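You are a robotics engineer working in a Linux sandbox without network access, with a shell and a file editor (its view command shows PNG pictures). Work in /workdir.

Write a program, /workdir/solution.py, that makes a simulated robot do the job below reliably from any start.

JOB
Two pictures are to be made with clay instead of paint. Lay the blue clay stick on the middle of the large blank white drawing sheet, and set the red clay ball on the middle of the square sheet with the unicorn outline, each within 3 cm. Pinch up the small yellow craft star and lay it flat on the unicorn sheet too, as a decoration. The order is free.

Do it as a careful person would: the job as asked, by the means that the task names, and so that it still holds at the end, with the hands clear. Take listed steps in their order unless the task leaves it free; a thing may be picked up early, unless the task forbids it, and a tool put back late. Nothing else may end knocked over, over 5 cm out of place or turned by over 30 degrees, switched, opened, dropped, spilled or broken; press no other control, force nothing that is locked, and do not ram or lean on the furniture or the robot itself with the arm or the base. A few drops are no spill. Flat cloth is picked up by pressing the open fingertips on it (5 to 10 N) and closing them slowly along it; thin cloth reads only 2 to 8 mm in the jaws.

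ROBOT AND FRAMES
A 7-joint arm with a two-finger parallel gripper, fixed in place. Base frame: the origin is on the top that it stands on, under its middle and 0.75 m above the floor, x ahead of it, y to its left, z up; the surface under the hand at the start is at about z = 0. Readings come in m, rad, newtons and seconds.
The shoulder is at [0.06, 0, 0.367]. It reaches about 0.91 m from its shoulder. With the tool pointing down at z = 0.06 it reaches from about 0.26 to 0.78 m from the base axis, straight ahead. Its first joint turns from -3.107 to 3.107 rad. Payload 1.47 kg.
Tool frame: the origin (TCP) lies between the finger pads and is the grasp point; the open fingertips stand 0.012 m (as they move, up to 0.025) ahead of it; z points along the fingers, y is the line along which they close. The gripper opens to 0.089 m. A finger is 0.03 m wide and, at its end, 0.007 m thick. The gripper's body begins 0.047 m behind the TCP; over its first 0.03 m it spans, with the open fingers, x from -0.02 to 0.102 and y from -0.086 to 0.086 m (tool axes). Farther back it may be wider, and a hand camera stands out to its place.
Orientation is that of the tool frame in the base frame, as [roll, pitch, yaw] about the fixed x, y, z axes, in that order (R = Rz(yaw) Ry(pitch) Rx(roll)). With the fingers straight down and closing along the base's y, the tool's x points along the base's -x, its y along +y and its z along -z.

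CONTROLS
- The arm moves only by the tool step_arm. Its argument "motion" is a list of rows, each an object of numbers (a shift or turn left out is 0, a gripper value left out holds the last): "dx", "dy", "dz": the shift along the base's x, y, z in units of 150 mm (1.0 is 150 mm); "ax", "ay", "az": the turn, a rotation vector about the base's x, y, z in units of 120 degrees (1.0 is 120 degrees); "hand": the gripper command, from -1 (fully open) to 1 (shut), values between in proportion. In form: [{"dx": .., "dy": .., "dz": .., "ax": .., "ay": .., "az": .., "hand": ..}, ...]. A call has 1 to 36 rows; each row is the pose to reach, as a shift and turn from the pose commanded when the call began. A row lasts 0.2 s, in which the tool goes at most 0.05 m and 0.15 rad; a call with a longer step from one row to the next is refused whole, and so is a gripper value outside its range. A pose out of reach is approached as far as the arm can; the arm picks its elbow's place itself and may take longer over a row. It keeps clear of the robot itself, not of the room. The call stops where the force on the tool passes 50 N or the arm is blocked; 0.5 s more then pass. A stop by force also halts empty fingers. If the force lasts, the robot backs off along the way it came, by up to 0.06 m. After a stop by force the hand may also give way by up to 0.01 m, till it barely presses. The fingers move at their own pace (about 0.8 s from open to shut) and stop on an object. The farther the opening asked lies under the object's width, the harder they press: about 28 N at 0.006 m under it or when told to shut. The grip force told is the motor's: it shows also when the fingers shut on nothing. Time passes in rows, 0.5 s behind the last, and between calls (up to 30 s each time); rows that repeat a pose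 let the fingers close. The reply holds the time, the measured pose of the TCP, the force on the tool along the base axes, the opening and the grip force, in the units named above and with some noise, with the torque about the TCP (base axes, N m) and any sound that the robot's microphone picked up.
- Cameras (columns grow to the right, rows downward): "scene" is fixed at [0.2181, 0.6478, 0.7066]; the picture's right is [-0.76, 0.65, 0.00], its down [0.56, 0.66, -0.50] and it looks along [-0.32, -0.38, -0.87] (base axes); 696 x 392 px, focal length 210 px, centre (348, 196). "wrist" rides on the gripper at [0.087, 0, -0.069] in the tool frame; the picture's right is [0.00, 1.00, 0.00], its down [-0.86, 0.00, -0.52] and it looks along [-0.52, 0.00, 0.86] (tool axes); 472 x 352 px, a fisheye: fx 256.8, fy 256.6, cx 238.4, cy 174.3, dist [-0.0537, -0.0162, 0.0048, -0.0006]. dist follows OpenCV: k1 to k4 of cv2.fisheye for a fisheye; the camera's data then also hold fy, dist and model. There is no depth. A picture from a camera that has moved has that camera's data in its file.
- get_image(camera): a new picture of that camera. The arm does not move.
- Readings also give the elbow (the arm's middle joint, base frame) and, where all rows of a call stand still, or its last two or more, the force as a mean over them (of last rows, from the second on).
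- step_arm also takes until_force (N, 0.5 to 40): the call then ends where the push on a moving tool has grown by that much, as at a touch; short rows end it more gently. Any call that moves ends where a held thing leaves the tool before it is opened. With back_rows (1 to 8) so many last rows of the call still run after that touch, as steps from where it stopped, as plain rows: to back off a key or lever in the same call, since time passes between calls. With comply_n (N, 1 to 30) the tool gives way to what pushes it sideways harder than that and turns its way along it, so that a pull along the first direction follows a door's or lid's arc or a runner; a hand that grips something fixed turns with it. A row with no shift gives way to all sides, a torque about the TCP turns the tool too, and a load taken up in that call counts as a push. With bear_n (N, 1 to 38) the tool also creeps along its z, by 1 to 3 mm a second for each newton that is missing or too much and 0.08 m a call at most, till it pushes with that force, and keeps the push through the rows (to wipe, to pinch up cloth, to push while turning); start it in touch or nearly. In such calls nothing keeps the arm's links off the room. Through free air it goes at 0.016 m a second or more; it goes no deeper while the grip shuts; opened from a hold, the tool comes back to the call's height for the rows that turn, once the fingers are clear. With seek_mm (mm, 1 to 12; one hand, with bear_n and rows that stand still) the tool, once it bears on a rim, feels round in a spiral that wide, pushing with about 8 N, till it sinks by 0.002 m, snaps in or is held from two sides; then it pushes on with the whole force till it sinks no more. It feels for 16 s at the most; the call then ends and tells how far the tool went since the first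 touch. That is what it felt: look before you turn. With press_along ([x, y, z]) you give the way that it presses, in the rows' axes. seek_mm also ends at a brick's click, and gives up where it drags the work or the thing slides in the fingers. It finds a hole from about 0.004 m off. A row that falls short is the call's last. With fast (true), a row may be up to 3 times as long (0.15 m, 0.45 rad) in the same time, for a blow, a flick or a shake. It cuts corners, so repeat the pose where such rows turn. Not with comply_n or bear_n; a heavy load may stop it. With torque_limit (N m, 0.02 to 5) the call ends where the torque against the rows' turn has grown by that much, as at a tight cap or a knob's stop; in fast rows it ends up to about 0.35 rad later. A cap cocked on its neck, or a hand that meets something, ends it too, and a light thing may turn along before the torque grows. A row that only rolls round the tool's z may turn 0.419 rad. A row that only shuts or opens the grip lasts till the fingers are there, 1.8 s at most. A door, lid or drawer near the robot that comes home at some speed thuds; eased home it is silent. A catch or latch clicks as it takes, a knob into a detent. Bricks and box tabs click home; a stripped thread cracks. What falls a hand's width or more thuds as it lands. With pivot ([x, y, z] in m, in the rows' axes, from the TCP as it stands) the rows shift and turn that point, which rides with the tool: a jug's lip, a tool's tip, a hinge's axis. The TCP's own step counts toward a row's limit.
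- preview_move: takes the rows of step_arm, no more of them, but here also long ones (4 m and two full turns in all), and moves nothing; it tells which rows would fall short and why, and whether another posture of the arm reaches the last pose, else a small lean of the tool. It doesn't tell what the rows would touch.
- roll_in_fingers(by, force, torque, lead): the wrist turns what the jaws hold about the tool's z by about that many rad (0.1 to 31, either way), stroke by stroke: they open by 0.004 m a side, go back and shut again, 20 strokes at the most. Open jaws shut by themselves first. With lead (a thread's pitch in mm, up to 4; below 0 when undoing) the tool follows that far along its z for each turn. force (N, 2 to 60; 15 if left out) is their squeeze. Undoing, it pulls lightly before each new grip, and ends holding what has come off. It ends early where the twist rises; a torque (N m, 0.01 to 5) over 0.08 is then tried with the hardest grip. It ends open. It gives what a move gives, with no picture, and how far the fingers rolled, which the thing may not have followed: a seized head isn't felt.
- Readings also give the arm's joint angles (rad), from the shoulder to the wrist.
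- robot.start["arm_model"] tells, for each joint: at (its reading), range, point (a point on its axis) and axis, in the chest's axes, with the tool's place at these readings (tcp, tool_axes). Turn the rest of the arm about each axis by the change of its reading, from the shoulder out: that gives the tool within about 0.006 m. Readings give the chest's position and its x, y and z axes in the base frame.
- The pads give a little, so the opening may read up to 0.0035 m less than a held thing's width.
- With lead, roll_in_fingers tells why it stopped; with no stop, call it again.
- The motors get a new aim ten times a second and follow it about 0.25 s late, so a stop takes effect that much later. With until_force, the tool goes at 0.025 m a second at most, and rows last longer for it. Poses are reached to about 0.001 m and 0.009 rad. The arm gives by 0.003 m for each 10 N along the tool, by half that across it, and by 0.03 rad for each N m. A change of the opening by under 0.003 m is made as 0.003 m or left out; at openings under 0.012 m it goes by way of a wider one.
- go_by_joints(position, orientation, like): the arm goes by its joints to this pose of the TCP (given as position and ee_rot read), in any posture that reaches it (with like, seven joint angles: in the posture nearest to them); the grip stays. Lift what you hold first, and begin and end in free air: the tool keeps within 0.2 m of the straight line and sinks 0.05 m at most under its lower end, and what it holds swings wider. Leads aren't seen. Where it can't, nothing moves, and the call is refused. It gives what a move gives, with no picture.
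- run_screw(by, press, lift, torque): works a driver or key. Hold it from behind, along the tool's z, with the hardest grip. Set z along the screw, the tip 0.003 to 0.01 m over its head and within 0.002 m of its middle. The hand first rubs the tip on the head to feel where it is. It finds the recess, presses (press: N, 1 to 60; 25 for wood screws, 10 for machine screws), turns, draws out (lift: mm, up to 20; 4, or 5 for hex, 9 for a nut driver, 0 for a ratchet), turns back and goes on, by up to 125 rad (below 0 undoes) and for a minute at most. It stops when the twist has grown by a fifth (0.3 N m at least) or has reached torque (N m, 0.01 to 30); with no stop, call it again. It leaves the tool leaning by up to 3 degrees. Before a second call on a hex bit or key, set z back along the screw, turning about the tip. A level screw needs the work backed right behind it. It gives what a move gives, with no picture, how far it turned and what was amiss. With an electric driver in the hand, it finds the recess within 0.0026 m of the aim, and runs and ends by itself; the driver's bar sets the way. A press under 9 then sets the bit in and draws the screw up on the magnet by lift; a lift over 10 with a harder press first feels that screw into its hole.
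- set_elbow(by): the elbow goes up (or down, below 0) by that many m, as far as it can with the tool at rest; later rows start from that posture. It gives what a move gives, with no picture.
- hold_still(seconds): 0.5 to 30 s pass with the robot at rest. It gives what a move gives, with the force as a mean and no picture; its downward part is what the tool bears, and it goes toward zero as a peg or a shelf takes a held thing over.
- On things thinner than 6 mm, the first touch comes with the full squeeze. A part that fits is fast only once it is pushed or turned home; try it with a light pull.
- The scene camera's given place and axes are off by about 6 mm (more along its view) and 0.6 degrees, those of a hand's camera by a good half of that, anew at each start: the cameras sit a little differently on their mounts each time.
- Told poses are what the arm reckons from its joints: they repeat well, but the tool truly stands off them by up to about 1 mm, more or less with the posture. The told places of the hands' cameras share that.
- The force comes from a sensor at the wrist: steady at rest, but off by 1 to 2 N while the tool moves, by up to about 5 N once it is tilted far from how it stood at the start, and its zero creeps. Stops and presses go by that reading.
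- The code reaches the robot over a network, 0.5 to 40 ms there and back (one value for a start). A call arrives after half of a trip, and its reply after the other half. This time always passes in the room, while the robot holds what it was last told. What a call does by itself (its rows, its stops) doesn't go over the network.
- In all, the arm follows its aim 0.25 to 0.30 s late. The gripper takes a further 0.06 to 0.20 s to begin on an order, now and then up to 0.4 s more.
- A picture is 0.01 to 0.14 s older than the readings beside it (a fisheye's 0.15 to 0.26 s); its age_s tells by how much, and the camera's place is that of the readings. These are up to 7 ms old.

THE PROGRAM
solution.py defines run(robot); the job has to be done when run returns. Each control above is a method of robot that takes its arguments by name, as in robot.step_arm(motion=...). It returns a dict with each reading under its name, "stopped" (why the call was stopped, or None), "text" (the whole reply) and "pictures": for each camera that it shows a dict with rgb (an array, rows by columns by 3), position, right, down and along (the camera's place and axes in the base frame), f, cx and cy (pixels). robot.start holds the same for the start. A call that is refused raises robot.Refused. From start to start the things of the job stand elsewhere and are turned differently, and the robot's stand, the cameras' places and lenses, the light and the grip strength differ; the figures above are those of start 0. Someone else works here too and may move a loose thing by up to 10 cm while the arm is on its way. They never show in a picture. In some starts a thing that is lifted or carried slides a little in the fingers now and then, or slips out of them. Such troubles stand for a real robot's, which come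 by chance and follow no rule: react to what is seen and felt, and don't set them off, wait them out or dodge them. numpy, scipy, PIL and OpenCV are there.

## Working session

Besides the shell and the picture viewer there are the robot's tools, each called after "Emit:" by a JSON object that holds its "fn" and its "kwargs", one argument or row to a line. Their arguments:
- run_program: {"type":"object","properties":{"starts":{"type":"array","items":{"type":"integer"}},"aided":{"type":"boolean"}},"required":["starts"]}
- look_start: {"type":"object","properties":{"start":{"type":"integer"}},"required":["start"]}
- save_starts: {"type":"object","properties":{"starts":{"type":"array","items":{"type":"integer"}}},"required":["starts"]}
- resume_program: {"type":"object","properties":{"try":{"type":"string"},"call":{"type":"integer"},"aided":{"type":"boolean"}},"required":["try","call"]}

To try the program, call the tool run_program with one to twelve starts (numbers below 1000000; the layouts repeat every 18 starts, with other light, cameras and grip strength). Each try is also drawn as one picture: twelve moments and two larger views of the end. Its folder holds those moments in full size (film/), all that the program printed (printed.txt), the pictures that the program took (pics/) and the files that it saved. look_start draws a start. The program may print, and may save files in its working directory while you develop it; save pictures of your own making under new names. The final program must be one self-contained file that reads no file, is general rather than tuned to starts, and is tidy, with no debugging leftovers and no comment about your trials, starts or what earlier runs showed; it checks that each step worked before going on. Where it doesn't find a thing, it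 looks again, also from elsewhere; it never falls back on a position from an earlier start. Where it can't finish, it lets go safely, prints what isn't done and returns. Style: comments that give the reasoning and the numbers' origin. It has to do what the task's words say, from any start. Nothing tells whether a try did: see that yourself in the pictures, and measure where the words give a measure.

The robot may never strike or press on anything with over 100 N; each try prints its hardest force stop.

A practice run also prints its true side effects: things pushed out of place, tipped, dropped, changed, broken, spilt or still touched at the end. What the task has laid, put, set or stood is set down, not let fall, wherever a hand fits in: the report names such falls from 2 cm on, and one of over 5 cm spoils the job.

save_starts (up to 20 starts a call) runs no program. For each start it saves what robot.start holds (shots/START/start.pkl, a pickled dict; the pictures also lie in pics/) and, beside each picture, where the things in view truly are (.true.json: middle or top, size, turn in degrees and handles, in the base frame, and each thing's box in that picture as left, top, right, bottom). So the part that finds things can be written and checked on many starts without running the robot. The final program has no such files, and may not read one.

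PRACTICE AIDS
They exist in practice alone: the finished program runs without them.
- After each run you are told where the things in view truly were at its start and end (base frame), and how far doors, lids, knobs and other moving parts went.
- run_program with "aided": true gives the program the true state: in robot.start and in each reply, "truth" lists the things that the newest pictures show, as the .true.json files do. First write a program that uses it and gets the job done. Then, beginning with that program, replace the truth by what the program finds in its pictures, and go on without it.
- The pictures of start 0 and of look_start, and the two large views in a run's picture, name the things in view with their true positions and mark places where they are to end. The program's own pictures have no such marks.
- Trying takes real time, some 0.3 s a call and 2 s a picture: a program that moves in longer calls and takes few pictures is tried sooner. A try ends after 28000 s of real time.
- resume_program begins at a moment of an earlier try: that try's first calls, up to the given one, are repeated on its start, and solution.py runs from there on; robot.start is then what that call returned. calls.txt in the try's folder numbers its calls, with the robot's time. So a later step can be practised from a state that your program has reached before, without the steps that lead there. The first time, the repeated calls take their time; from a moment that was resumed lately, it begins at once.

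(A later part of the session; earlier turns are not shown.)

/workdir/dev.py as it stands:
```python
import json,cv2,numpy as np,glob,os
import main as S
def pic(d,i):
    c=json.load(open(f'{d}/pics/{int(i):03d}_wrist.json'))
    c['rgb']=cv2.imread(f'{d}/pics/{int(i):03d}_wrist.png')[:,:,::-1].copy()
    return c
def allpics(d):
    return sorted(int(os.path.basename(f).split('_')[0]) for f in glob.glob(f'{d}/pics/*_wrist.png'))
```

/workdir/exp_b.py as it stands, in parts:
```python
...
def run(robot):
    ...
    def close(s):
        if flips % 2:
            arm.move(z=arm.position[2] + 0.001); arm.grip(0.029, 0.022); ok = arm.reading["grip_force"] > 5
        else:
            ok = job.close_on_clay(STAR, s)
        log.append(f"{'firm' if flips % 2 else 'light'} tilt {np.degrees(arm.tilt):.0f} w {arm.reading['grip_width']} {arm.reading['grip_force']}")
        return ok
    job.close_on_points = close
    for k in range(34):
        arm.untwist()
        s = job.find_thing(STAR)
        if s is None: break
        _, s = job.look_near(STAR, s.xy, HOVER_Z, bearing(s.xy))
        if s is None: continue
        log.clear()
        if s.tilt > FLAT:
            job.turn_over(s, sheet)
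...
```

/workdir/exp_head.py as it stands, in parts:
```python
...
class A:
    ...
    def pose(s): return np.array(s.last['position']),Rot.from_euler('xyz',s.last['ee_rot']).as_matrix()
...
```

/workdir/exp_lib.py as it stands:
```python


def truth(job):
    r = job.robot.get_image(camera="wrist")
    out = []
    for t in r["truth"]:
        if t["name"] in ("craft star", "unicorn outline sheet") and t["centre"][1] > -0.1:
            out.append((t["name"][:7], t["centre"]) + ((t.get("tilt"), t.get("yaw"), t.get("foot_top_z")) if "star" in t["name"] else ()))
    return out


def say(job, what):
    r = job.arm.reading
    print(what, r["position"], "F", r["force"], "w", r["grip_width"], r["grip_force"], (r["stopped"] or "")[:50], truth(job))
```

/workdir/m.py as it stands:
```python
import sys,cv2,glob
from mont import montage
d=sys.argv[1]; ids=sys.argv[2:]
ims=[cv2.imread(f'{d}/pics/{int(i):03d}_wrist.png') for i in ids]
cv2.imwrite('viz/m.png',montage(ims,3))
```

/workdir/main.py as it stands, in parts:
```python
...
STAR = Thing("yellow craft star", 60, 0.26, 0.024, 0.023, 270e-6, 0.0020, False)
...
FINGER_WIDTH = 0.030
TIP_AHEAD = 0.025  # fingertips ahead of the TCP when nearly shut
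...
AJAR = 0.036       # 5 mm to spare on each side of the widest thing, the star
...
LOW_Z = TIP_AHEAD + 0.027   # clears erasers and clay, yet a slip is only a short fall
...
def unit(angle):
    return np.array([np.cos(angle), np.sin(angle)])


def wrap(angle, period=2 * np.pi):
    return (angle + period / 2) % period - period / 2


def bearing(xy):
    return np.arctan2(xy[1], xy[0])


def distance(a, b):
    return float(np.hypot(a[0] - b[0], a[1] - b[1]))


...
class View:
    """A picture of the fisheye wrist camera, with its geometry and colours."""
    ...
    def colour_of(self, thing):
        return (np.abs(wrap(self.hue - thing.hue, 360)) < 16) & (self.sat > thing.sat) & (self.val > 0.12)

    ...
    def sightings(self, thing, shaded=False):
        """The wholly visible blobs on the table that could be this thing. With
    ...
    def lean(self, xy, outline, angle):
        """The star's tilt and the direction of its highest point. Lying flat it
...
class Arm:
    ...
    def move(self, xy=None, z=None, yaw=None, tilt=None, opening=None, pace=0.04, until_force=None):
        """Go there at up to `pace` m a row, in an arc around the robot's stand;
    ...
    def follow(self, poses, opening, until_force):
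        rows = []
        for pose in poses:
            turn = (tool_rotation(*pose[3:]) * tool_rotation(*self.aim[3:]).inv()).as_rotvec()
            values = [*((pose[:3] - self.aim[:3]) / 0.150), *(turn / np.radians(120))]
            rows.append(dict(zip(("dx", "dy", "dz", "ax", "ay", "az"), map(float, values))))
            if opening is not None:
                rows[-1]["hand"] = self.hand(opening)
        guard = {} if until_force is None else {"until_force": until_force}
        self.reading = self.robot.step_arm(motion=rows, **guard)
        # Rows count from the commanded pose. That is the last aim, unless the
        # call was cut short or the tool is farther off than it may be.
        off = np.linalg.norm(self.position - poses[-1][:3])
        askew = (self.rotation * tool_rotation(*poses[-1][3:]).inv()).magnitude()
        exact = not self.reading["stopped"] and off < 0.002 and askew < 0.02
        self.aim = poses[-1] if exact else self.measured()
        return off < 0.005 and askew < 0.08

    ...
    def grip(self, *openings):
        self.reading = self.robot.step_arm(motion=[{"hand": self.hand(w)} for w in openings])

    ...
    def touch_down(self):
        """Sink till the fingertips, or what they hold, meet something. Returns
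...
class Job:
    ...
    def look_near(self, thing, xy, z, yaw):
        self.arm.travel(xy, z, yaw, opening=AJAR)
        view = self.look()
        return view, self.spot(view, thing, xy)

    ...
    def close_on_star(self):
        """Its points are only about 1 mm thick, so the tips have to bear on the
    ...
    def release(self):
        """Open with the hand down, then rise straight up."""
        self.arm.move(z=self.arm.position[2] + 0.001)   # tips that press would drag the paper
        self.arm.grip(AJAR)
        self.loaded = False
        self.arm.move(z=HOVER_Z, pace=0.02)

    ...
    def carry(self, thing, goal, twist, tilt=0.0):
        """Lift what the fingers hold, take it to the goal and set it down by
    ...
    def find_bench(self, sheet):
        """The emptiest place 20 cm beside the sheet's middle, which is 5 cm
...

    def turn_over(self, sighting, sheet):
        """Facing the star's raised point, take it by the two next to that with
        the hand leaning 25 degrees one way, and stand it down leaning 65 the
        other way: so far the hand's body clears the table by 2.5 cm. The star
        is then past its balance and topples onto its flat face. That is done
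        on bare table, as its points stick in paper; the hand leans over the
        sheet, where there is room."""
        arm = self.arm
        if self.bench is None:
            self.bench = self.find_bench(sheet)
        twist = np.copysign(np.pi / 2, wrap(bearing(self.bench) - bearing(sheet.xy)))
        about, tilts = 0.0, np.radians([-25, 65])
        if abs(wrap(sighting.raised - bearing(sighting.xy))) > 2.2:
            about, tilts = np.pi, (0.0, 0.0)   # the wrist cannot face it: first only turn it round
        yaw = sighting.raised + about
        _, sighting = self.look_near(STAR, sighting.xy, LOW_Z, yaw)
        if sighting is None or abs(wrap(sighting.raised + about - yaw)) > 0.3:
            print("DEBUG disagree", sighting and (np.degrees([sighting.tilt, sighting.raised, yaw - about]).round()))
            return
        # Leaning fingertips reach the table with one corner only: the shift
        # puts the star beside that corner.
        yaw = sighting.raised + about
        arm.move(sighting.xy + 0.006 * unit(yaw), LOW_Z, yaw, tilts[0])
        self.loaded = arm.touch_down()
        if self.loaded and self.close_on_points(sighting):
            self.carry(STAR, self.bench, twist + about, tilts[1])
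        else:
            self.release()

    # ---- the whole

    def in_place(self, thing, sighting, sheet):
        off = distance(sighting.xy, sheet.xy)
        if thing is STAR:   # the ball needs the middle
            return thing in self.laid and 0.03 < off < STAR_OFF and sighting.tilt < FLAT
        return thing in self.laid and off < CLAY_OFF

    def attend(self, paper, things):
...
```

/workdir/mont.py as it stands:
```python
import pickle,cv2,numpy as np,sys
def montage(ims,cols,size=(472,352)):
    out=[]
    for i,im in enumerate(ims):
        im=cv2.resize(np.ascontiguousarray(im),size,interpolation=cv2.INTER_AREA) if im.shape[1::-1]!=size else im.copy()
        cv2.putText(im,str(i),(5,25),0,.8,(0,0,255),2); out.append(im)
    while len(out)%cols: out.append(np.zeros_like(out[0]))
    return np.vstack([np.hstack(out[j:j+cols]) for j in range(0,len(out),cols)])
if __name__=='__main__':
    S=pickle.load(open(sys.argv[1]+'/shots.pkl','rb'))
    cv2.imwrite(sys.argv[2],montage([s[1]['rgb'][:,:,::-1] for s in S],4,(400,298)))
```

```bash
cd /workdir && python3 - <<'E'
s=open('main.py').read()
def between(a,b,new):
    global s
    i=s.index(a); j=s.index(b,i)
    s=s[:i]+new+s[j:]
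between("    def turn_over(","    # ---- the whole",'''    def take_by_points(self, sighting, yaw, tilt):
        """Take the face-down star by the two points next to its raised one;
        they are 5 mm off the ground and 4 mm off its middle."""
        _, again = self.look_near(STAR, sighting.xy, LOW_Z, yaw)
        if again is None or abs(wrap(again.raised - sighting.raised)) > 0.3:
            print("DEBUG disagree", again and (np.degrees([again.tilt, again.raised, sighting.raised]).round()))
            return False
        yaw += wrap(again.raised - sighting.raised)
        # Leaning fingers reach the table with one corner; it goes to the star's middle.
        corner = TIP_AHEAD * np.sin(tilt) - FINGER_WIDTH / 2 * np.cos(tilt) if tilt else 0.0
        self.arm.move(again.xy - corner * unit(yaw), LOW_Z, yaw, tilt)
        self.loaded = self.arm.touch_down()
        if self.loaded and self.close_on_points(again):
            return True
        self.release()
        return False

    def turn_over(self, sighting, sheet):
        """Take the star with the hand leaning 65 degrees one way and stand it
        down leaning 25 the other way: so far the hand's body clears the table
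        by 2.5 cm. The star is then past its balance and topples onto its flat
        face. Its points stick in paper, so it is first brought to bare table,
        with its raised point towards the sheet, where there is room to lean."""
        if self.bench is None:
            self.bench = self.find_bench(sheet)
        away = np.copysign(np.pi / 2, wrap(bearing(self.bench) - bearing(sheet.xy)))
        low = wrap(sighting.raised + np.pi - bearing(sighting.xy))
        if distance(sighting.xy, self.bench) < 0.03 and abs(low - away) < 0.35:
            if self.take_by_points(sighting, bearing(sighting.xy) + low, np.radians(65)):
                self.carry(STAR, self.arm.aim[:2], low, np.radians(-25))
            return
        about = np.pi * (abs(low) > np.pi / 2)   # the hand may face either end of the star's axis
        if self.take_by_points(sighting, bearing(sighting.xy) + low + about, 0.0):
            self.carry(STAR, self.bench, wrap(away + about))

''')
open('main.py','w').write(s)
E
sed -i 's/if flips % 2:/if flips % 4 > 1:/; s/if flips % 2 else/if flips % 4 > 1 else/; s/range(34)/range(40)/' exp_b.py
cat main.py exp_lib.py exp_b.py | grep -v 'print("DEBUG \(carry\|down\|star\)' > solution.py; python3 -c "import solution"
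```

```text
(no output)
```

Emit:
{"fn": "resume_program", "kwargs": {
  "try": "010_start5",
  "call": 65,
  "aided": true
}}

```text
start 5: the program ran to its end; ended at 804 s after 440 calls; force stops 3, the hardest at 50 N; side effects: unicorn sheet was pushed out of place; star yellow doesn't lie flat; picture: runs/021_start5/film.png
truly, at the start (base frame, m): clay stick middle [0.247, 0.502, 0.005]; drawing sheet middle [0.064, 0.616, 0.0], its own corners [[0.111, 0.44, 0.0], [0.245, 0.602, 0.0], [0.016, 0.791, 0.0], [-0.118, 0.629, 0.0]], 100% lying open; clay ball middle [0.473, 0.276, 0.008]; unicorn outline sheet middle [0.332, 0.347, 0.0], its own corners [[0.184, 0.339, 0.001], [0.34, 0.198, 0.0], [0.48, 0.354, 0.0], [0.324, 0.495, 0.0]], 100% lying open; craft star middle [0.46, 0.09, 0.003], turned 104.0 degrees; pencil tin lid middle [0.468, -0.112, 0.017], turned to -0.0 degrees (shut 0.0, open 115.0); pencil tin middle [0.47, -0.109, 0.008], turned -45.0 degrees; small rolling pin middle [0.369, -0.183, 0.015], turned -42.0 degrees; eraser middle [0.622, 0.014, 0.006], turned -45.0 degrees; rubber stamp middle [0.629, -0.233, 0.039], turned -35.0 degrees; clay ball middle [0.255, -0.168, 0.012]; sharpener switch middle [0.43, -0.386, 0.102], slid to 0.0 (shut 0.0, open 0.012); clay ball middle [0.231, -0.189, 0.013]; craft star middle [0.541, -0.304, 0.007], turned 29.0 degrees; modelling board middle [0.283, -0.262, 0.003], turned -43.0 degrees; craft star middle [0.516, -0.328, 0.007], turned 66.0 degrees
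truly, at the end (base frame, m): clay stick middle [0.063, 0.618, 0.005]; drawing sheet middle [0.064, 0.616, 0.0], its own corners [[0.112, 0.44, 0.0], [0.245, 0.602, 0.0], [0.016, 0.791, 0.0], [-0.118, 0.629, 0.0]], 100% lying open; unicorn outline sheet middle [0.378, 0.289, 0.004], its own corners [[0.233, 0.32, 0.0], [0.347, 0.143, 0.0], [0.519, 0.258, 0.031], [0.409, 0.434, 0.001]], 100% lying open; craft star middle [0.444, 0.184, 0.003], turned 21.0 degrees; eraser middle [0.622, 0.014, 0.006], turned -45.0 degrees; pencil tin middle [0.47, -0.109, 0.008], turned -45.0 degrees; pencil tin lid middle [0.468, -0.112, 0.017], turned to -0.0 degrees (shut 0.0, open 115.0); paper sheet middle [0.111, 0.237, 0.0], its own corners [[0.078, 0.058, 0.0], [0.269, 0.147, 0.0], [0.143, 0.416, 0.0], [-0.047, 0.328, 0.0]], 100% lying open; pale paper sheet middle [0.105, 0.268, 0.0], its own corners [[0.07, 0.09, 0.001], [0.262, 0.175, 0.001], [0.141, 0.447, 0.0], [-0.051, 0.361, 0.0]], 100% lying open; small rolling pin middle [0.369, -0.183, 0.015], turned -42.0 degrees; paper sheet middle [0.041, 0.181, 0.001], its own corners [[-0.088, 0.053, 0.0], [0.119, 0.017, 0.0], [0.169, 0.31, 0.001], [-0.038, 0.345, 0.001]], 100% lying open; rainbow outline sheet middle [0.76, -0.102, 0.0], its own corners [[0.612, -0.097, 0.0], [0.755, -0.251, 0.0], [0.909, -0.107, 0.0], [0.765, 0.046, 0.0]], 100% lying open; paper sheet middle [0.009, 0.251, 0.001], its own corners [[0.023, 0.07, 0.0], [0.185, 0.204, 0.001], [-0.006, 0.431, 0.008], [-0.167, 0.298, 0.001]], 100% lying open
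truly, parts that move: pencil tin lid turns from 0 (shut) to 115 (open) degrees: -0 at the start, -0 to -0 on the way, -0 at the end; sharpener switch slides from 0 (shut) to 12 (open) mm: 0 at the start, 0 to 0 on the way, 0 at the end
The yellow craft star slipped out; looking for it.
FLIP [17.  7.] light tilt 0 w 0.0176 1.4
FLIP [ 14. -75.] light tilt 0 w 0.0256 2.2 g 1.4 ([0.444, 0.182, 0.004], 176) -> ([0.444, 0.182, 0.002], 162)
FLIP [ 17. 118.] firm tilt 65 w 0.0256 17.0 g 16.9 ([0.426, 0.217, 0.012], 72) -> ([0.426, 0.213, 0.005], 9)
The yellow craft star slipped out; looking for it.
FLIP [13. 12.] firm tilt 0 w 0.0253 18.6
MISS
MISS
FLIP [ 16. -69.] light tilt 0 w 0.0256 1.5 g 1.2 ([0.445, 0.184, 0.003], 166) -> ([0.444, 0.184, 0.003], 162)
DEBUG disagree None
FLIP [ 17. 117.]
DEBUG disagree None
FLIP [ 17. 117.]
DEBUG disagree None
FLIP [ 16. 116.]
DEBUG disagree None
FLIP [ 16. 116.]
DEBUG disagree None
FLIP [ 17. 117.]
DEBUG disagree None
FLIP [ 17. 117.]
DEBUG disagree None
FLIP [ 17. 117.]
DEBUG disagree None
FLIP [ 18. 116.]
DEBUG disagree None
FLIP [ 17. 117.]
DEBUG disagree None
FLIP [ 17. 117.]
DEBUG disagree None
FLIP [ 17. 117.]
DEBUG disagree None
FLIP [ 18. 117.]
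DEBUG disagree None
FLIP [ 18. 117.]
DEBUG disagree None
FLIP [ 18. 117.]
DEBUG disagree None
FLIP [ 16. 117.]
DEBUG disagree None
FLIP [ 17. 117.]
DEBUG disagree None
FLIP [ 18. 117.]
DEBUG disagree None
FLIP [ 16. 116.]
DEBUG disagree None
FLIP [ 18. 117.]
DEBUG disagree None
FLIP [ 17. 116.]
DEBUG disagree None
FLIP [ 18. 117.]
DEBUG disagree None
FLIP [ 17. 117.]
DEBUG disagree None
FLIP [ 17. 117.]
DEBUG disagree None
FLIP [ 17. 117.]
DEBUG disagree None
FLIP [ 18. 117.]
DEBUG disagree None
FLIP [ 17. 117.]
DEBUG disagree None
FLIP [ 17. 117.]
DEBUG disagree None
FLIP [ 18. 116.]
```

```bash
cd /workdir && python3 - <<'E'
from dev import *
d='runs/021_start5'
for i in allpics(d)[:75]:
    c=pic(d,i); print(i,np.round(c['position'],3).tolist(),end=' | ')
E
grep -vn "step_arm\|get_image" runs/021_start5/calls.txt | head -20
```

```text
82 [0.505, 0.35, 0.219] | 84 [0.497, 0.342, 0.289] | 86 [0.474, 0.325, 0.157] | 90 [0.553, 0.229, 0.288] | 92 [0.497, 0.206, 0.288] | 94 [0.608, 0.252, 0.288] | 97 [0.182, 0.506, 0.288] | 100 [0.488, 0.286, 0.12] | 130 [0.488, 0.287, 0.122] | 134 [0.498, 0.34, 0.289] | 136 [0.475, 0.33, 0.159] | 138 [0.381, 0.366, 0.121] | 151 [0.478, 0.102, 0.095] | 155 [0.477, 0.101, 0.159] | 158 [0.553, 0.228, 0.288] | 160 [0.527, 0.216, 0.159] | 162 [0.485, 0.104, 0.12] | 173 [0.491, 0.103, 0.054] | 177 [0.491, 0.103, 0.115] | 179 [0.546, 0.246, 0.288] | 182 [0.509, 0.251, 0.158] | 184 [0.515, 0.23, 0.12] | 192 [0.473, 0.278, 0.121] | 195 [0.546, 0.245, 0.289] | 197 [0.511, 0.237, 0.158] | 199 [0.511, 0.237, 0.158] | 201 [0.509, 0.24, 0.12] | 204 [0.509, 0.241, 0.094] | 214 [0.538, 0.25, 0.289] | 216 [0.513, 0.235, 0.159] | 218 [0.513, 0.235, 0.159] | 220 [0.512, 0.237, 0.12] | 224 [0.513, 0.238, 0.093] | 233 [0.54, 0.248, 0.288] | 236 [0.509, 0.239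, 0.158] | 238 [0.509, 0.238, 0.158] | 240 [0.51, 0.234, 0.12] | 243 [0.511, 0.234, 0.094] | 258 [0.571, 0.144, 0.289] | 261 [0.508, 0.24, 0.158] | 263 [0.507, 0.24, 0.158] | 265 [0.511, 0.229, 0.12] | 268 [0.511, 0.229, 0.093] | 283 [0.572, 0.142, 0.288] | 286 [0.51, 0.24, 0.158] | 288 [0.508, 0.24, 0.158] | 290 [0.506, 0.243, 0.121] | 293 [0.507, 0.244, 0.094] | 309 [0.57, 0.145, 0.288] | 313 [0.504, 0.248, 0.158] | 315 [0.503, 0.248, 0.158] | 317 [0.502, 0.25, 0.12] | 320 [0.502, 0.249, 0.094] | 334 [0.57, 0.147, 0.289] | 336 [0.52, 0.121, 0.157] | 338 [0.519, 0.12, 0.158] | 340 [0.52, 0.107, 0.121] | 343 [0.521, 0.107, 0.093] | 358 [0.57, 0.145, 0.288] | 361 [0.434, 0.104, 0.158] | 363 [0.378, 0.0, 0.12] | 377 [0.411, 0.266, 0.094] | 381 [0.411, 0.265, 0.158] | 383 [0.552, 0.229, 0.289] | 385 [0.527, 0.218, 0.158] | 387 [0.485, 0.104, 0.121] | 389 [0.554, 0.228, 0.289] | 391 [0.527, 0.217, 0.159] | 394 [0.485, 0.104, 0.12] | 396 [0.554, 0.228, 0.289] | 398 [0.528, 0.217, 0.158] | 400 [0.485, 0.104, 0.121] | 402 [0.554, 0.228, 0.289] | 404 [0.527, 0.217, 0.159] | 406 [0.484, 0.103, 0.12] | 2:2 4.3 s go_by_joints
32:32 46.7 s hold_still
105:105 148.7 s hold_still
120:120 169.0 s hold_still
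268:268 390.7 s go_by_joints
328:328 486.6 s hold_still
```

View /workdir/runs/021_start5/film.png

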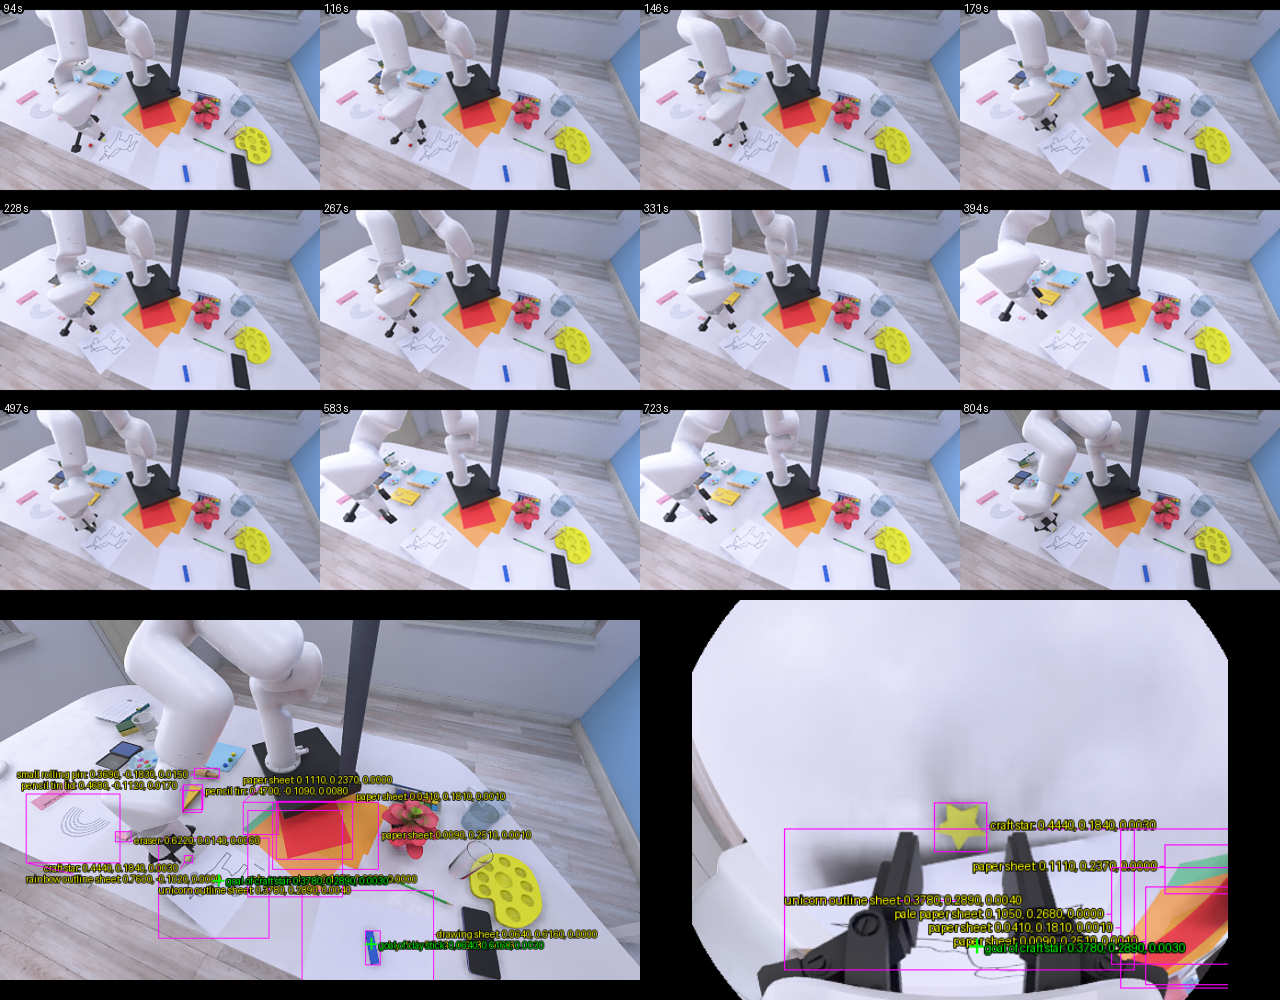

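```bash
cd /workdir && python3 m.py runs/021_start5 100 130 136 138 151 162 173 177 184 && sed -n '84,150p' runs/021_start5/calls.txt | awk '{printf "%s:%s %s | ", $1,$2,substr($4,1,4)}'; python3 - <<'E'
from dev import *
v=S.View(pic('runs/021_start5',400),np.zeros(3))
print(len(v.sightings(S.STAR)),len(v.sightings(S.STAR,True)),[s.misfit for s in v.sightings(S.STAR,True)])
b=v.colour_of(S.STAR); print((b&~v.clear&v.inside).sum())
E
```

```text
84:119.2 step | 85:120.2 step | 86:121.3 step | 87:122.7 step | 88:124.2 step | 89:125.3 step | 90:126.8 step | 91:128.2 step | 92:129.8 step | 93:131.3 step | 94:133.4 step | 95:134.6 step | 96:136.1 step | 97:137.4 step | 98:138.9 step | 99:140.4 step | 100:141.5 step | 101:142.7 step | 102:144.2 step | 103:145.7 step | 104:147.1 step | 105:148.7 hold | 106:151.0 step | 107:151.1 get_ | 108:152.2 step | 109:154.2 step | 110:154.2 get_ | 111:156.0 step | 112:156.1 get_ | 113:159.8 step | 114:159.9 get_ | 115:160.9 step | 116:163.7 step | 117:164.7 step | 118:166.0 step | 119:167.5 step | 120:169.0 hold | 121:171.4 step | 122:179.2 step | 123:179.9 step | 124:182.6 step | 125:182.6 get_ | 126:183.6 step | 127:184.6 step | 128:186.3 step | 129:186.3 get_ | 130:190.9 step | 131:191.0 get_ | 132:192.8 step | 133:192.8 get_ | 134:197.2 step | 135:197.2 get_ | 136:200.8 step | 137:203.7 step | 138:204.6 step | 139:206.7 step | 140:209.2 step | 141:210.4 step | 142:214.9 step | 143:217.5 step | 144:217.6 get_ | 145:218.5 step | 146:219.7 step | 147:221.4 step | 148:221.5 get_ | 149:225.8 step | 150:225.9 get_ | 0 1 [np.float64(0.7991888881881858)]
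20
```

View /workdir/viz/m.png

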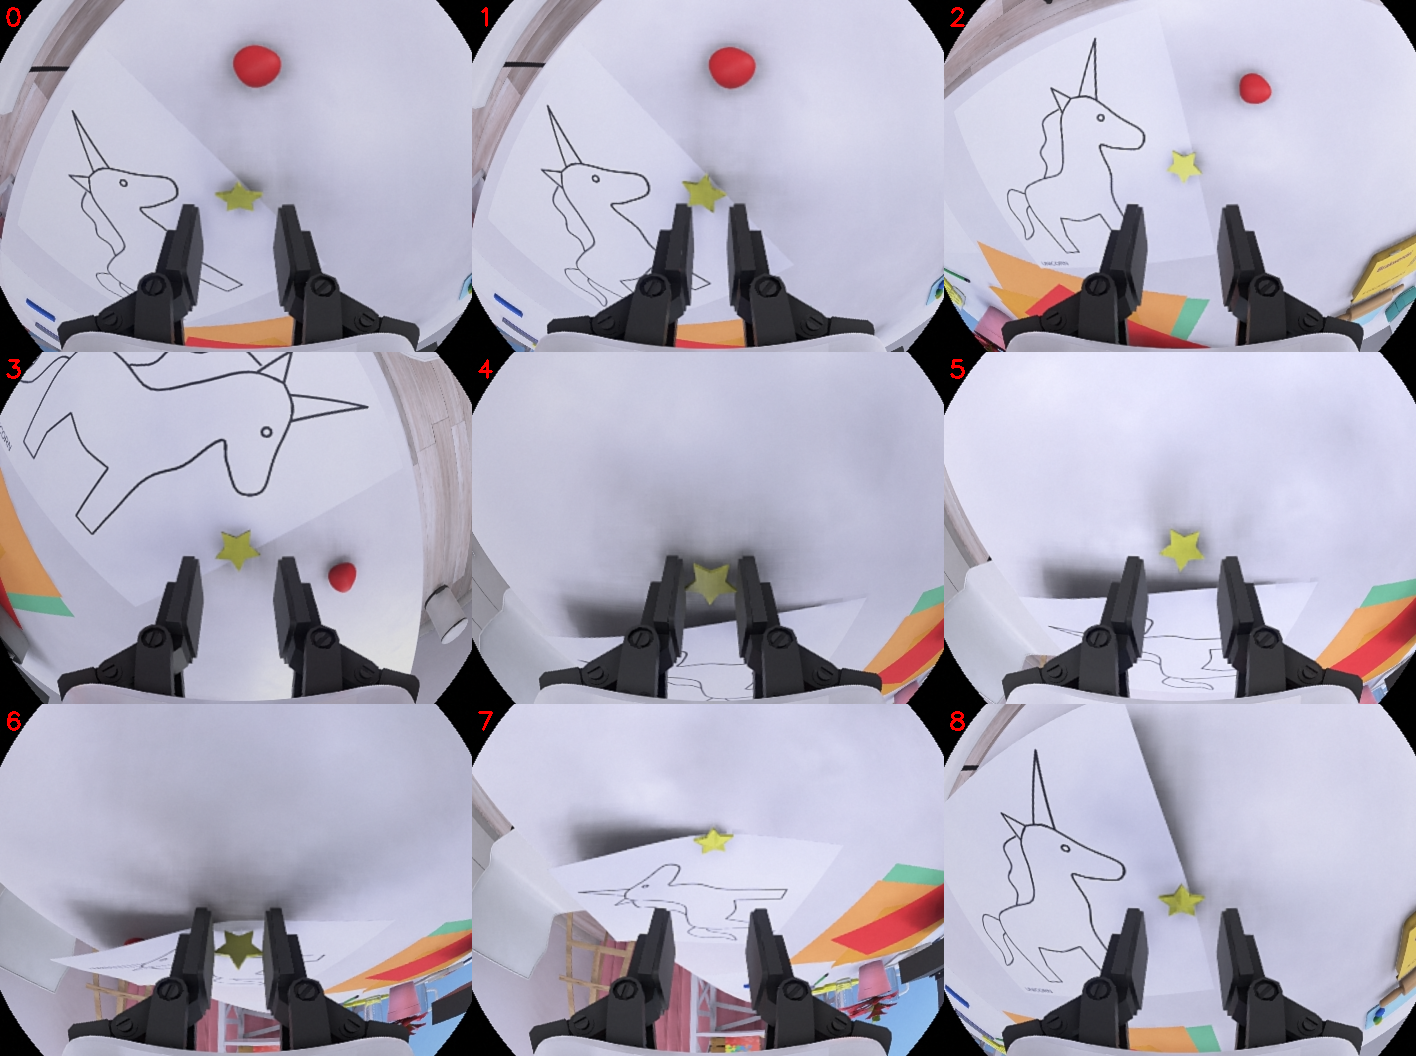

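```bash
cd /workdir && python3 - <<'E'
s=open('main.py').read()
a='''        # Rows count from the commanded pose.'''
assert s.count(a)==1
s=s.replace(a,'''        if self.reading["stopped"] and "as much as was asked" not in self.reading["stopped"]: print("DEBUG stop", self.reading["t"], self.reading["stopped"][:90], self.position, self.aim.round(3), poses[-1].round(3), self.reading["joint angles"], self.reading["elbow"])
'''+a)
open('main.py','w').write(s)
E
sed 's/range(40)/range(12)/' exp_b.py > exp_c.py
cat main.py exp_lib.py exp_c.py | grep -v 'print("DEBUG \(carry\|down\|star\)' > solution.py; python3 -c "import solution"
```

```text
(no output)
```

Emit:
{"fn": "resume_program", "kwargs": {
  "try": "010_start5",
  "call": 65,
  "aided": true
}}

```text
start 5: the program ran to its end; ended at 527 s after 262 calls; force stops 0; side effects: star yellow doesn't lie flat; picture: runs/022_start5/film.png
truly, at the start (base frame, m): clay stick middle [0.247, 0.502, 0.005]; drawing sheet middle [0.064, 0.616, 0.0], its own corners [[0.111, 0.44, 0.0], [0.245, 0.602, 0.0], [0.016, 0.791, 0.0], [-0.118, 0.629, 0.0]], 100% lying open; clay ball middle [0.473, 0.276, 0.008]; unicorn outline sheet middle [0.332, 0.347, 0.0], its own corners [[0.184, 0.339, 0.001], [0.34, 0.198, 0.0], [0.48, 0.354, 0.0], [0.324, 0.495, 0.0]], 100% lying open; craft star middle [0.46, 0.09, 0.003], turned 104.0 degrees; pencil tin lid middle [0.468, -0.112, 0.017], turned to -0.0 degrees (shut 0.0, open 115.0); pencil tin middle [0.47, -0.109, 0.008], turned -45.0 degrees; small rolling pin middle [0.369, -0.183, 0.015], turned -42.0 degrees; eraser middle [0.622, 0.014, 0.006], turned -45.0 degrees; rubber stamp middle [0.629, -0.233, 0.039], turned -35.0 degrees; clay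 ball middle [0.255, -0.168, 0.012]; sharpener switch middle [0.43, -0.386, 0.102], slid to 0.0 (shut 0.0, open 0.012); clay ball middle [0.231, -0.189, 0.013]; craft star middle [0.541, -0.304, 0.007], turned 29.0 degrees; modelling board middle [0.283, -0.262, 0.003], turned -43.0 degrees; craft star middle [0.516, -0.328, 0.007], turned 66.0 degrees
truly, at the end (base frame, m): clay stick middle [0.063, 0.618, 0.005]; drawing sheet middle [0.064, 0.616, 0.0], its own corners [[0.112, 0.44, 0.0], [0.245, 0.602, 0.0], [0.016, 0.791, 0.0], [-0.118, 0.629, 0.0]], 100% lying open; clay ball middle [0.473, 0.276, 0.008]; unicorn outline sheet middle [0.333, 0.347, 0.0], its own corners [[0.185, 0.34, 0.001], [0.34, 0.199, 0.0], [0.481, 0.354, 0.0], [0.326, 0.496, 0.0]], 100% lying open; craft star middle [0.443, 0.185, 0.003], turned 22.0 degrees; eraser middle [0.622, 0.014, 0.006], turned -45.0 degrees; pencil tin lid middle [0.468, -0.112, 0.017], turned to -0.0 degrees (shut 0.0, open 115.0); pencil tin middle [0.47, -0.109, 0.008], turned -45.0 degrees; paper sheet middle [0.111, 0.237, 0.0], its own corners [[0.078, 0.058, 0.0], [0.269, 0.147, 0.0], [0.143, 0.416, 0.0], [-0.047, 0.328, 0.0]], 100% lying open; pale paper sheet middle [0.105, 0.268, 0.0], its own corners [[0.07, 0.09, 0.001], [0.262, 0.175, 0.001], [0.141, 0.447, 0.0], [-0.051, 0.361, 0.0]], 100% lying open; small rolling pin middle [0.369, -0.183, 0.015], turned -42.0 degrees; paper sheet middle [0.041, 0.181, 0.001], its own corners [[-0.088, 0.053, 0.0], [0.119, 0.017, 0.0], [0.169, 0.31, 0.001], [-0.038, 0.345, 0.001]], 100% lying open; rainbow outline sheet middle [0.76, -0.102, 0.0], its own corners [[0.612, -0.097, 0.0], [0.755, -0.251, 0.0], [0.909, -0.107, 0.0], [0.765, 0.046, 0.0]], 100%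 lying open; paper sheet middle [0.009, 0.251, 0.001], its own corners [[0.023, 0.07, 0.0], [0.185, 0.204, 0.001], [-0.006, 0.431, 0.008], [-0.167, 0.298, 0.001]], 100% lying open
truly, parts that move: pencil tin lid turns from 0 (shut) to 115 (open) degrees: -0 at the start, -0 to -0 on the way, -0 at the end; sharpener switch slides from 0 (shut) to 12 (open) mm: 0 at the start, 0 to 0 on the way, 0 at the end
FLIP [18.  6.] light tilt 0 w 0.0256 1.8 g 1.5 ([0.442, 0.184, 0.004], 174) -> ([0.442, 0.184, 0.003], 162)
FLIP [ 16. 116.] light tilt 65 w 0.0256 1.5 g 2.0 ([0.425, 0.218, 0.013], 72) -> ([0.432, 0.212, 0.003], 0)
FLIP [ 16. -61.] firm tilt 0 w 0.0256 16.7 g 16.8 ([0.445, 0.184, 0.002], 165) -> ([0.445, 0.184, 0.002], 162)
FLIP [ 16. 117.] firm tilt 65 w 0.0256 17.2 g 16.6 ([0.429, 0.22, 0.014], 72) -> ([0.436, 0.213, 0.003], 0)
FLIP [22. 30.] light tilt 0 w 0.0256 1.4 g 2.2 ([0.443, 0.185, 0.004], 172) -> ([0.443, 0.185, 0.003], 162)
FLIP [ 18. 118.] light tilt 65 w 0.0256 1.9 g 1.6 ([0.426, 0.219, 0.014], 72) -> ([0.43, 0.213, 0.003], 0)
DEBUG stop 448.5 stopped in row 3: the held thing left the tool; the commanded pose is now the measured one [0.4307 0.2146 0.0296] [0.431 0.215 0.023 0.515 0.   ] [0.431 0.215 0.1   0.515 0.   ] [0.483, 0.543, 0.03, 2.363, -0.082, 0.236, 0.073] [0.2329, 0.0929, 0.5911]
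FLIP [ 16. -96.] firm tilt 0 w 0.0256 17.9 g 15.8 ([0.443, 0.186, 0.005], 158) -> ([0.443, 0.186, 0.003], 162)
FLIP [ 17. 136.] firm tilt 0 w 0.0256 17.9 g 17.8 ([0.443, 0.185, 0.003], 163) -> ([0.443, 0.185, 0.003], 162)
```

```bash
cd /workdir && python3 - <<'E'
from dev import *
d='runs/021_start5'
L=[l.split() for l in open(d+'/calls.txt')]
P=[i for i in allpics(d) if i>=82]
k=0; out=[]; t0=None
for n,t,_,name in L[65:345]:
    if name=='get_image':
        c=pic(d,P[k]); k+=1
        out.append(f"\n{n}@{t} pic{P[k-1]} {np.round(c['position'],2).tolist()}:")
    else: out.append(f"{float(t)-t0:.1f}{'' if name=='step_arm' else name[0]}")
    t0=float(t)
print(' '.join(out).split('pic158')[1][:5200])
E
```

```text
 [0.55, 0.23, 0.29]: 1.8 
133@192.8 pic160 [0.53, 0.22, 0.16]: 4.4 
135@197.2 pic162 [0.48, 0.1, 0.12]: 3.6 2.9 0.9 2.1 2.5 1.2 4.5 2.6 
144@217.6 pic173 [0.49, 0.1, 0.05]: 0.9 1.2 1.7 
148@221.5 pic177 [0.49, 0.1, 0.12]: 4.3 
150@225.9 pic179 [0.55, 0.25, 0.29]: 2.0 
152@227.9 pic182 [0.51, 0.25, 0.16]: 1.4 
154@229.3 pic184 [0.52, 0.23, 0.12]: 1.0 2.8 1.0 1.5 2.4 2.7 
161@240.7 pic192 [0.47, 0.28, 0.12]: 1.2 2.6 
164@244.5 pic195 [0.55, 0.25, 0.29]: 2.0 
166@246.6 pic197 [0.51, 0.24, 0.16]: 1.0 
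168@247.6 pic199 [0.51, 0.24, 0.16]: 1.2 
170@248.8 pic201 [0.51, 0.24, 0.12]: 1.0 2.4 
173@252.2 pic204 [0.51, 0.24, 0.09]: 1.4 0.9 1.0 1.2 1.0 1.1 1.8 1.7 
182@262.4 pic214 [0.54, 0.25, 0.29]: 1.8 
184@264.2 pic216 [0.51, 0.24, 0.16]: 1.0 
186@265.2 pic218 [0.51, 0.24, 0.16]: 1.2 
188@266.5 pic220 [0.51, 0.24, 0.12]: 1.0 2.4 
191@270.0 pic224 [0.51, 0.24, 0.09]: 0.9 1.0 1.0 1.1 1.0 1.1 1.8 1.7 
200@279.7 pic233 [0.54, 0.25, 0.29]: 2.0 
202@281.7 pic236 [0.51, 0.24, 0.16]: 1.0 
204@282.8 pic238 [0.51, 0.24, 0.16]: 1.1 
206@284.0 pic240 [0.51, 0.23, 0.12]: 1.0 2.4 
209@287.4 pic243 [0.51, 0.23, 0.09]: 1.3 1.0 0.9 1.1 1.0 4.7 4.4 0.9 1.2 1.3 4.4 4.6 
222@314.2 pic258 [0.57, 0.14, 0.29]: 1.6 1.8 
225@317.6 pic261 [0.51, 0.24, 0.16]: 1.0 
227@318.6 pic263 [0.51, 0.24, 0.16]: 1.2 
229@319.9 pic265 [0.51, 0.23, 0.12]: 1.0 2.3 
232@323.2 pic268 [0.51, 0.23, 0.09]: 1.4 1.1 1.0 0.9 3.2 4.6 4.3 1.0 1.1 1.4 4.4 4.5 
245@352.2 pic283 [0.57, 0.14, 0.29]: 1.6 1.7 
248@355.6 pic286 [0.51, 0.24, 0.16]: 1.0 
250@356.6 pic288 [0.51, 0.24, 0.16]: 1.2 
252@357.8 pic290 [0.51, 0.24, 0.12]: 1.0 2.4 
255@361.2 pic293 [0.51, 0.24, 0.09]: 1.0 1.0 0.9 1.3 3.2 4.9 4.4 1.0 0.9 1.4 4.3 2.0 3.2g 1.5 
270@392.3 pic309 [0.57, 0.14, 0.29]: 1.8 1.7 
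273@395.9 pic313 [0.5, 0.25, 0.16]: 1.0 
275@396.9 pic315 [0.5, 0.25, 0.16]: 1.2 
277@398.1 pic317 [0.5, 0.25, 0.12]: 1.0 2.4 
280@401.6 pic320 [0.5, 0.25, 0.09]: 1.0 0.9 1.0 1.1 3.2 5.0 4.3 1.0 0.9 1.4 4.4 4.5 
293@430.4 pic334 [0.57, 0.15, 0.29]: 2.0 
295@432.4 pic336 [0.52, 0.12, 0.16]: 1.0 
297@433.4 pic338 [0.52, 0.12, 0.16]: 1.2 
299@434.7 pic340 [0.52, 0.11, 0.12]: 0.9 2.5 
302@438.1 pic343 [0.52, 0.11, 0.09]: 1.4 0.9 1.1 1.5 3.1 4.2 4.3 1.0 1.0 1.3 4.4 4.6 
315@466.9 pic358 [0.57, 0.14, 0.29]: 2.0 1.8 
318@470.8 pic361 [0.43, 0.1, 0.16]: 4.2 
320@475.0 pic363 [0.38, 0.0, 0.12]: 1.2 2.8 0.9 1.2 1.1 1.4 1.5 1.5h 2.4 7.7 0.8 2.8 
333@500.4 pic377 [0.41, 0.27, 0.09]: 0.9 1.0 1.7 
337@504.1 pic381 [0.41, 0.27, 0.16]: 4.5 
339@508.7 pic383 [0.55, 0.23, 0.29]: 1.8 
341@510.5 pic385 [0.53, 0.22, 0.16]: 4.4 
343@514.9 pic387 [0.49, 0.1, 0.12]: 4.4 
345@519.4 pic389 [0.55, 0.23, 0.29]:
```

```bash
cd /workdir && cat > solution.py <<'E'
def run(robot):
    s = robot.start
    print(s["t"], s["stopped"], s["position"], s["ee_rot"], s["force"])
E
```

```text
(no output)
```

Emit:
{"fn": "resume_program", "kwargs": {
  "try": "021_start5",
  "call": 217
}}

```text
start 5: the program ran to its end; ended at 306 s after 0 calls; force stops 0; side effects: unicorn sheet was pushed out of place; star yellow doesn't lie flat; picture: runs/023_start5/film.png
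truly, at the start (base frame, m): clay stick middle [0.247, 0.502, 0.005]; drawing sheet middle [0.064, 0.616, 0.0], its own corners [[0.111, 0.44, 0.0], [0.245, 0.602, 0.0], [0.016, 0.791, 0.0], [-0.118, 0.629, 0.0]], 100% lying open; clay ball middle [0.473, 0.276, 0.008]; unicorn outline sheet middle [0.332, 0.347, 0.0], its own corners [[0.184, 0.339, 0.001], [0.34, 0.198, 0.0], [0.48, 0.354, 0.0], [0.324, 0.495, 0.0]], 100% lying open; craft star middle [0.46, 0.09, 0.003], turned 104.0 degrees; pencil tin lid middle [0.468, -0.112, 0.017], turned to -0.0 degrees (shut 0.0, open 115.0); pencil tin middle [0.47, -0.109, 0.008], turned -45.0 degrees; small rolling pin middle [0.369, -0.183, 0.015], turned -42.0 degrees; eraser middle [0.622, 0.014, 0.006], turned -45.0 degrees; rubber stamp middle [0.629, -0.233, 0.039], turned -35.0 degrees; clay ball middle [0.255, -0.168, 0.012]; sharpener switch middle [0.43, -0.386, 0.102], slid to 0.0 (shut 0.0, open 0.012); clay ball middle [0.231, -0.189, 0.013]; craft star middle [0.541, -0.304, 0.007], turned 29.0 degrees; modelling board middle [0.283, -0.262, 0.003], turned -43.0 degrees; craft star middle [0.516, -0.328, 0.007], turned 66.0 degrees
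truly, at the end (base frame, m): clay stick middle [0.063, 0.618, 0.005]; drawing sheet middle [0.064, 0.616, 0.0], its own corners [[0.112, 0.44, 0.0], [0.245, 0.602, 0.0], [0.016, 0.791, 0.0], [-0.118, 0.629, 0.0]], 100% lying open; unicorn outline sheet middle [0.4, 0.296, 0.006], its own corners [[0.259, 0.341, 0.0], [0.356, 0.155, 0.0], [0.537, 0.251, 0.036], [0.444, 0.438, 0.011]], 100% lying open; eraser middle [0.622, 0.014, 0.006], turned -45.0 degrees; pencil tin lid middle [0.468, -0.112, 0.017], turned to -0.0 degrees (shut 0.0, open 115.0); pencil tin middle [0.47, -0.109, 0.008], turned -45.0 degrees; small rolling pin middle [0.369, -0.183, 0.015], turned -42.0 degrees; rainbow outline sheet middle [0.76, -0.102, 0.0], its own corners [[0.612, -0.097, 0.0], [0.755, -0.251, 0.0], [0.909, -0.107, 0.0], [0.765, 0.046, 0.0]], 100% lying open; rubber stamp middle [0.629, -0.233, 0.039], turned -35.0 degrees; paper sheet middle [0.111, 0.237, 0.0], its own corners [[0.078, 0.058, 0.0], [0.269, 0.147, 0.0], [0.143, 0.416, 0.0], [-0.047, 0.328, 0.0]], 100% lying open; pale paper sheet middle [0.105, 0.268, 0.0], its own corners [[0.07, 0.09, 0.001], [0.262, 0.175, 0.001], [0.141, 0.447, 0.0], [-0.051, 0.361, 0.0]], 100% lying open; clay ball middle [0.212, -0.216, 0.013]; modelling board middle [0.283, -0.262, 0.003], turned -43.0 degrees
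truly, parts that move: pencil tin lid turns from 0 (shut) to 115 (open) degrees: -0 at the start, -0 to -0 on the way, -0 at the end; sharpener switch slides from 0 (shut) to 12 (open) mm: 0 at the start, 0 to 0 on the way, 0 at the end
305.9 None [0.46, 0.0994, 0.1451] [1.63, -0.772, 0.208] [-0.4, 0.8, -0.7]
```

Emit:
{"fn": "resume_program", "kwargs": {
  "try": "021_start5",
  "call": 216
}}

```text
start 5: the program ran to its end; ended at 305 s after 0 calls; force stops 0; side effects: unicorn sheet was pushed out of place; picture: runs/024_start5/film.png
truly, at the start (base frame, m): clay stick middle [0.247, 0.502, 0.005]; drawing sheet middle [0.064, 0.616, 0.0], its own corners [[0.111, 0.44, 0.0], [0.245, 0.602, 0.0], [0.016, 0.791, 0.0], [-0.118, 0.629, 0.0]], 100% lying open; clay ball middle [0.473, 0.276, 0.008]; unicorn outline sheet middle [0.332, 0.347, 0.0], its own corners [[0.184, 0.339, 0.001], [0.34, 0.198, 0.0], [0.48, 0.354, 0.0], [0.324, 0.495, 0.0]], 100% lying open; craft star middle [0.46, 0.09, 0.003], turned 104.0 degrees; pencil tin lid middle [0.468, -0.112, 0.017], turned to -0.0 degrees (shut 0.0, open 115.0); pencil tin middle [0.47, -0.109, 0.008], turned -45.0 degrees; small rolling pin middle [0.369, -0.183, 0.015], turned -42.0 degrees; eraser middle [0.622, 0.014, 0.006], turned -45.0 degrees; rubber stamp middle [0.629, -0.233, 0.039], turned -35.0 degrees; clay ball middle [0.255, -0.168, 0.012]; sharpener switch middle [0.43, -0.386, 0.102], slid to 0.0 (shut 0.0, open 0.012); clay ball middle [0.231, -0.189, 0.013]; craft star middle [0.541, -0.304, 0.007], turned 29.0 degrees; modelling board middle [0.283, -0.262, 0.003], turned -43.0 degrees; craft star middle [0.516, -0.328, 0.007], turned 66.0 degrees
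truly, at the end (base frame, m): clay stick middle [0.063, 0.618, 0.005]; drawing sheet middle [0.064, 0.616, 0.0], its own corners [[0.112, 0.44, 0.0], [0.245, 0.602, 0.0], [0.016, 0.791, 0.0], [-0.118, 0.629, 0.0]], 100% lying open; unicorn outline sheet middle [0.392, 0.293, 0.004], its own corners [[0.248, 0.328, 0.0], [0.357, 0.149, 0.0], [0.532, 0.258, 0.034], [0.427, 0.437, 0.001]], 100% lying open; eraser middle [0.622, 0.014, 0.006], turned -45.0 degrees; pencil tin lid middle [0.468, -0.112, 0.017], turned to -0.0 degrees (shut 0.0, open 115.0); pencil tin middle [0.47, -0.109, 0.008], turned -45.0 degrees; small rolling pin middle [0.369, -0.183, 0.015], turned -42.0 degrees; rainbow outline sheet middle [0.76, -0.102, 0.0], its own corners [[0.612, -0.097, 0.0], [0.755, -0.251, 0.0], [0.909, -0.107, 0.0], [0.765, 0.046, 0.0]], 100% lying open; rubber stamp middle [0.629, -0.233, 0.039], turned -35.0 degrees; paper sheet middle [0.111, 0.237, 0.0], its own corners [[0.078, 0.058, 0.0], [0.269, 0.147, 0.0], [0.143, 0.416, 0.0], [-0.047, 0.328, 0.0]], 100% lying open; pale paper sheet middle [0.105, 0.268, 0.0], its own corners [[0.07, 0.09, 0.001], [0.262, 0.175, 0.001], [0.141, 0.447, 0.0], [-0.051, 0.361, 0.0]], 100% lying open; modelling board middle [0.283, -0.262, 0.003], turned -43.0 degrees
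truly, parts that move: pencil tin lid turns from 0 (shut) to 115 (open) degrees: -0 at the start, -0 to -0 on the way, -0 at the end; sharpener switch slides from 0 (shut) to 12 (open) mm: 0 at the start, 0 to 0 on the way, 0 at the end
305.2 None [0.46, 0.0992, 0.1696] [1.628, -0.772, 0.209] [-0.5, 0.6, -0.8]
```

```bash
cd /workdir && cat > exp_c.py <<'E'


def run(robot):
    job = Job(robot); arm = job.arm
    def p(w):
        r = arm.reading; print(w, r["position"], r["ee_rot"], r["force"], r["joint angles"], r["elbow"], (r["stopped"] or "")[:40])
    p("start")
    job.close_on_star(); p("pinch")
    arm.move(z=0.10, pace=0.01)
    q = 0.47 * unit(0.25)
    arm.move(q, 0.10, bearing(q) - np.pi / 2); p("there")
    arm.move(tilt=np.radians(65)); p("65")
    arm.move(tilt=np.radians(88)); p("88"); arm.move(z=0.075); p("down")
    arm.grip(AJAR); arm.move(z=0.15); p("up"); arm.move(tilt=0.0); p("back")
E
cat main.py exp_c.py | grep -v 'print("DEBUG \(carry\|down\|star\)' > solution.py
```

```text
(no output)
```

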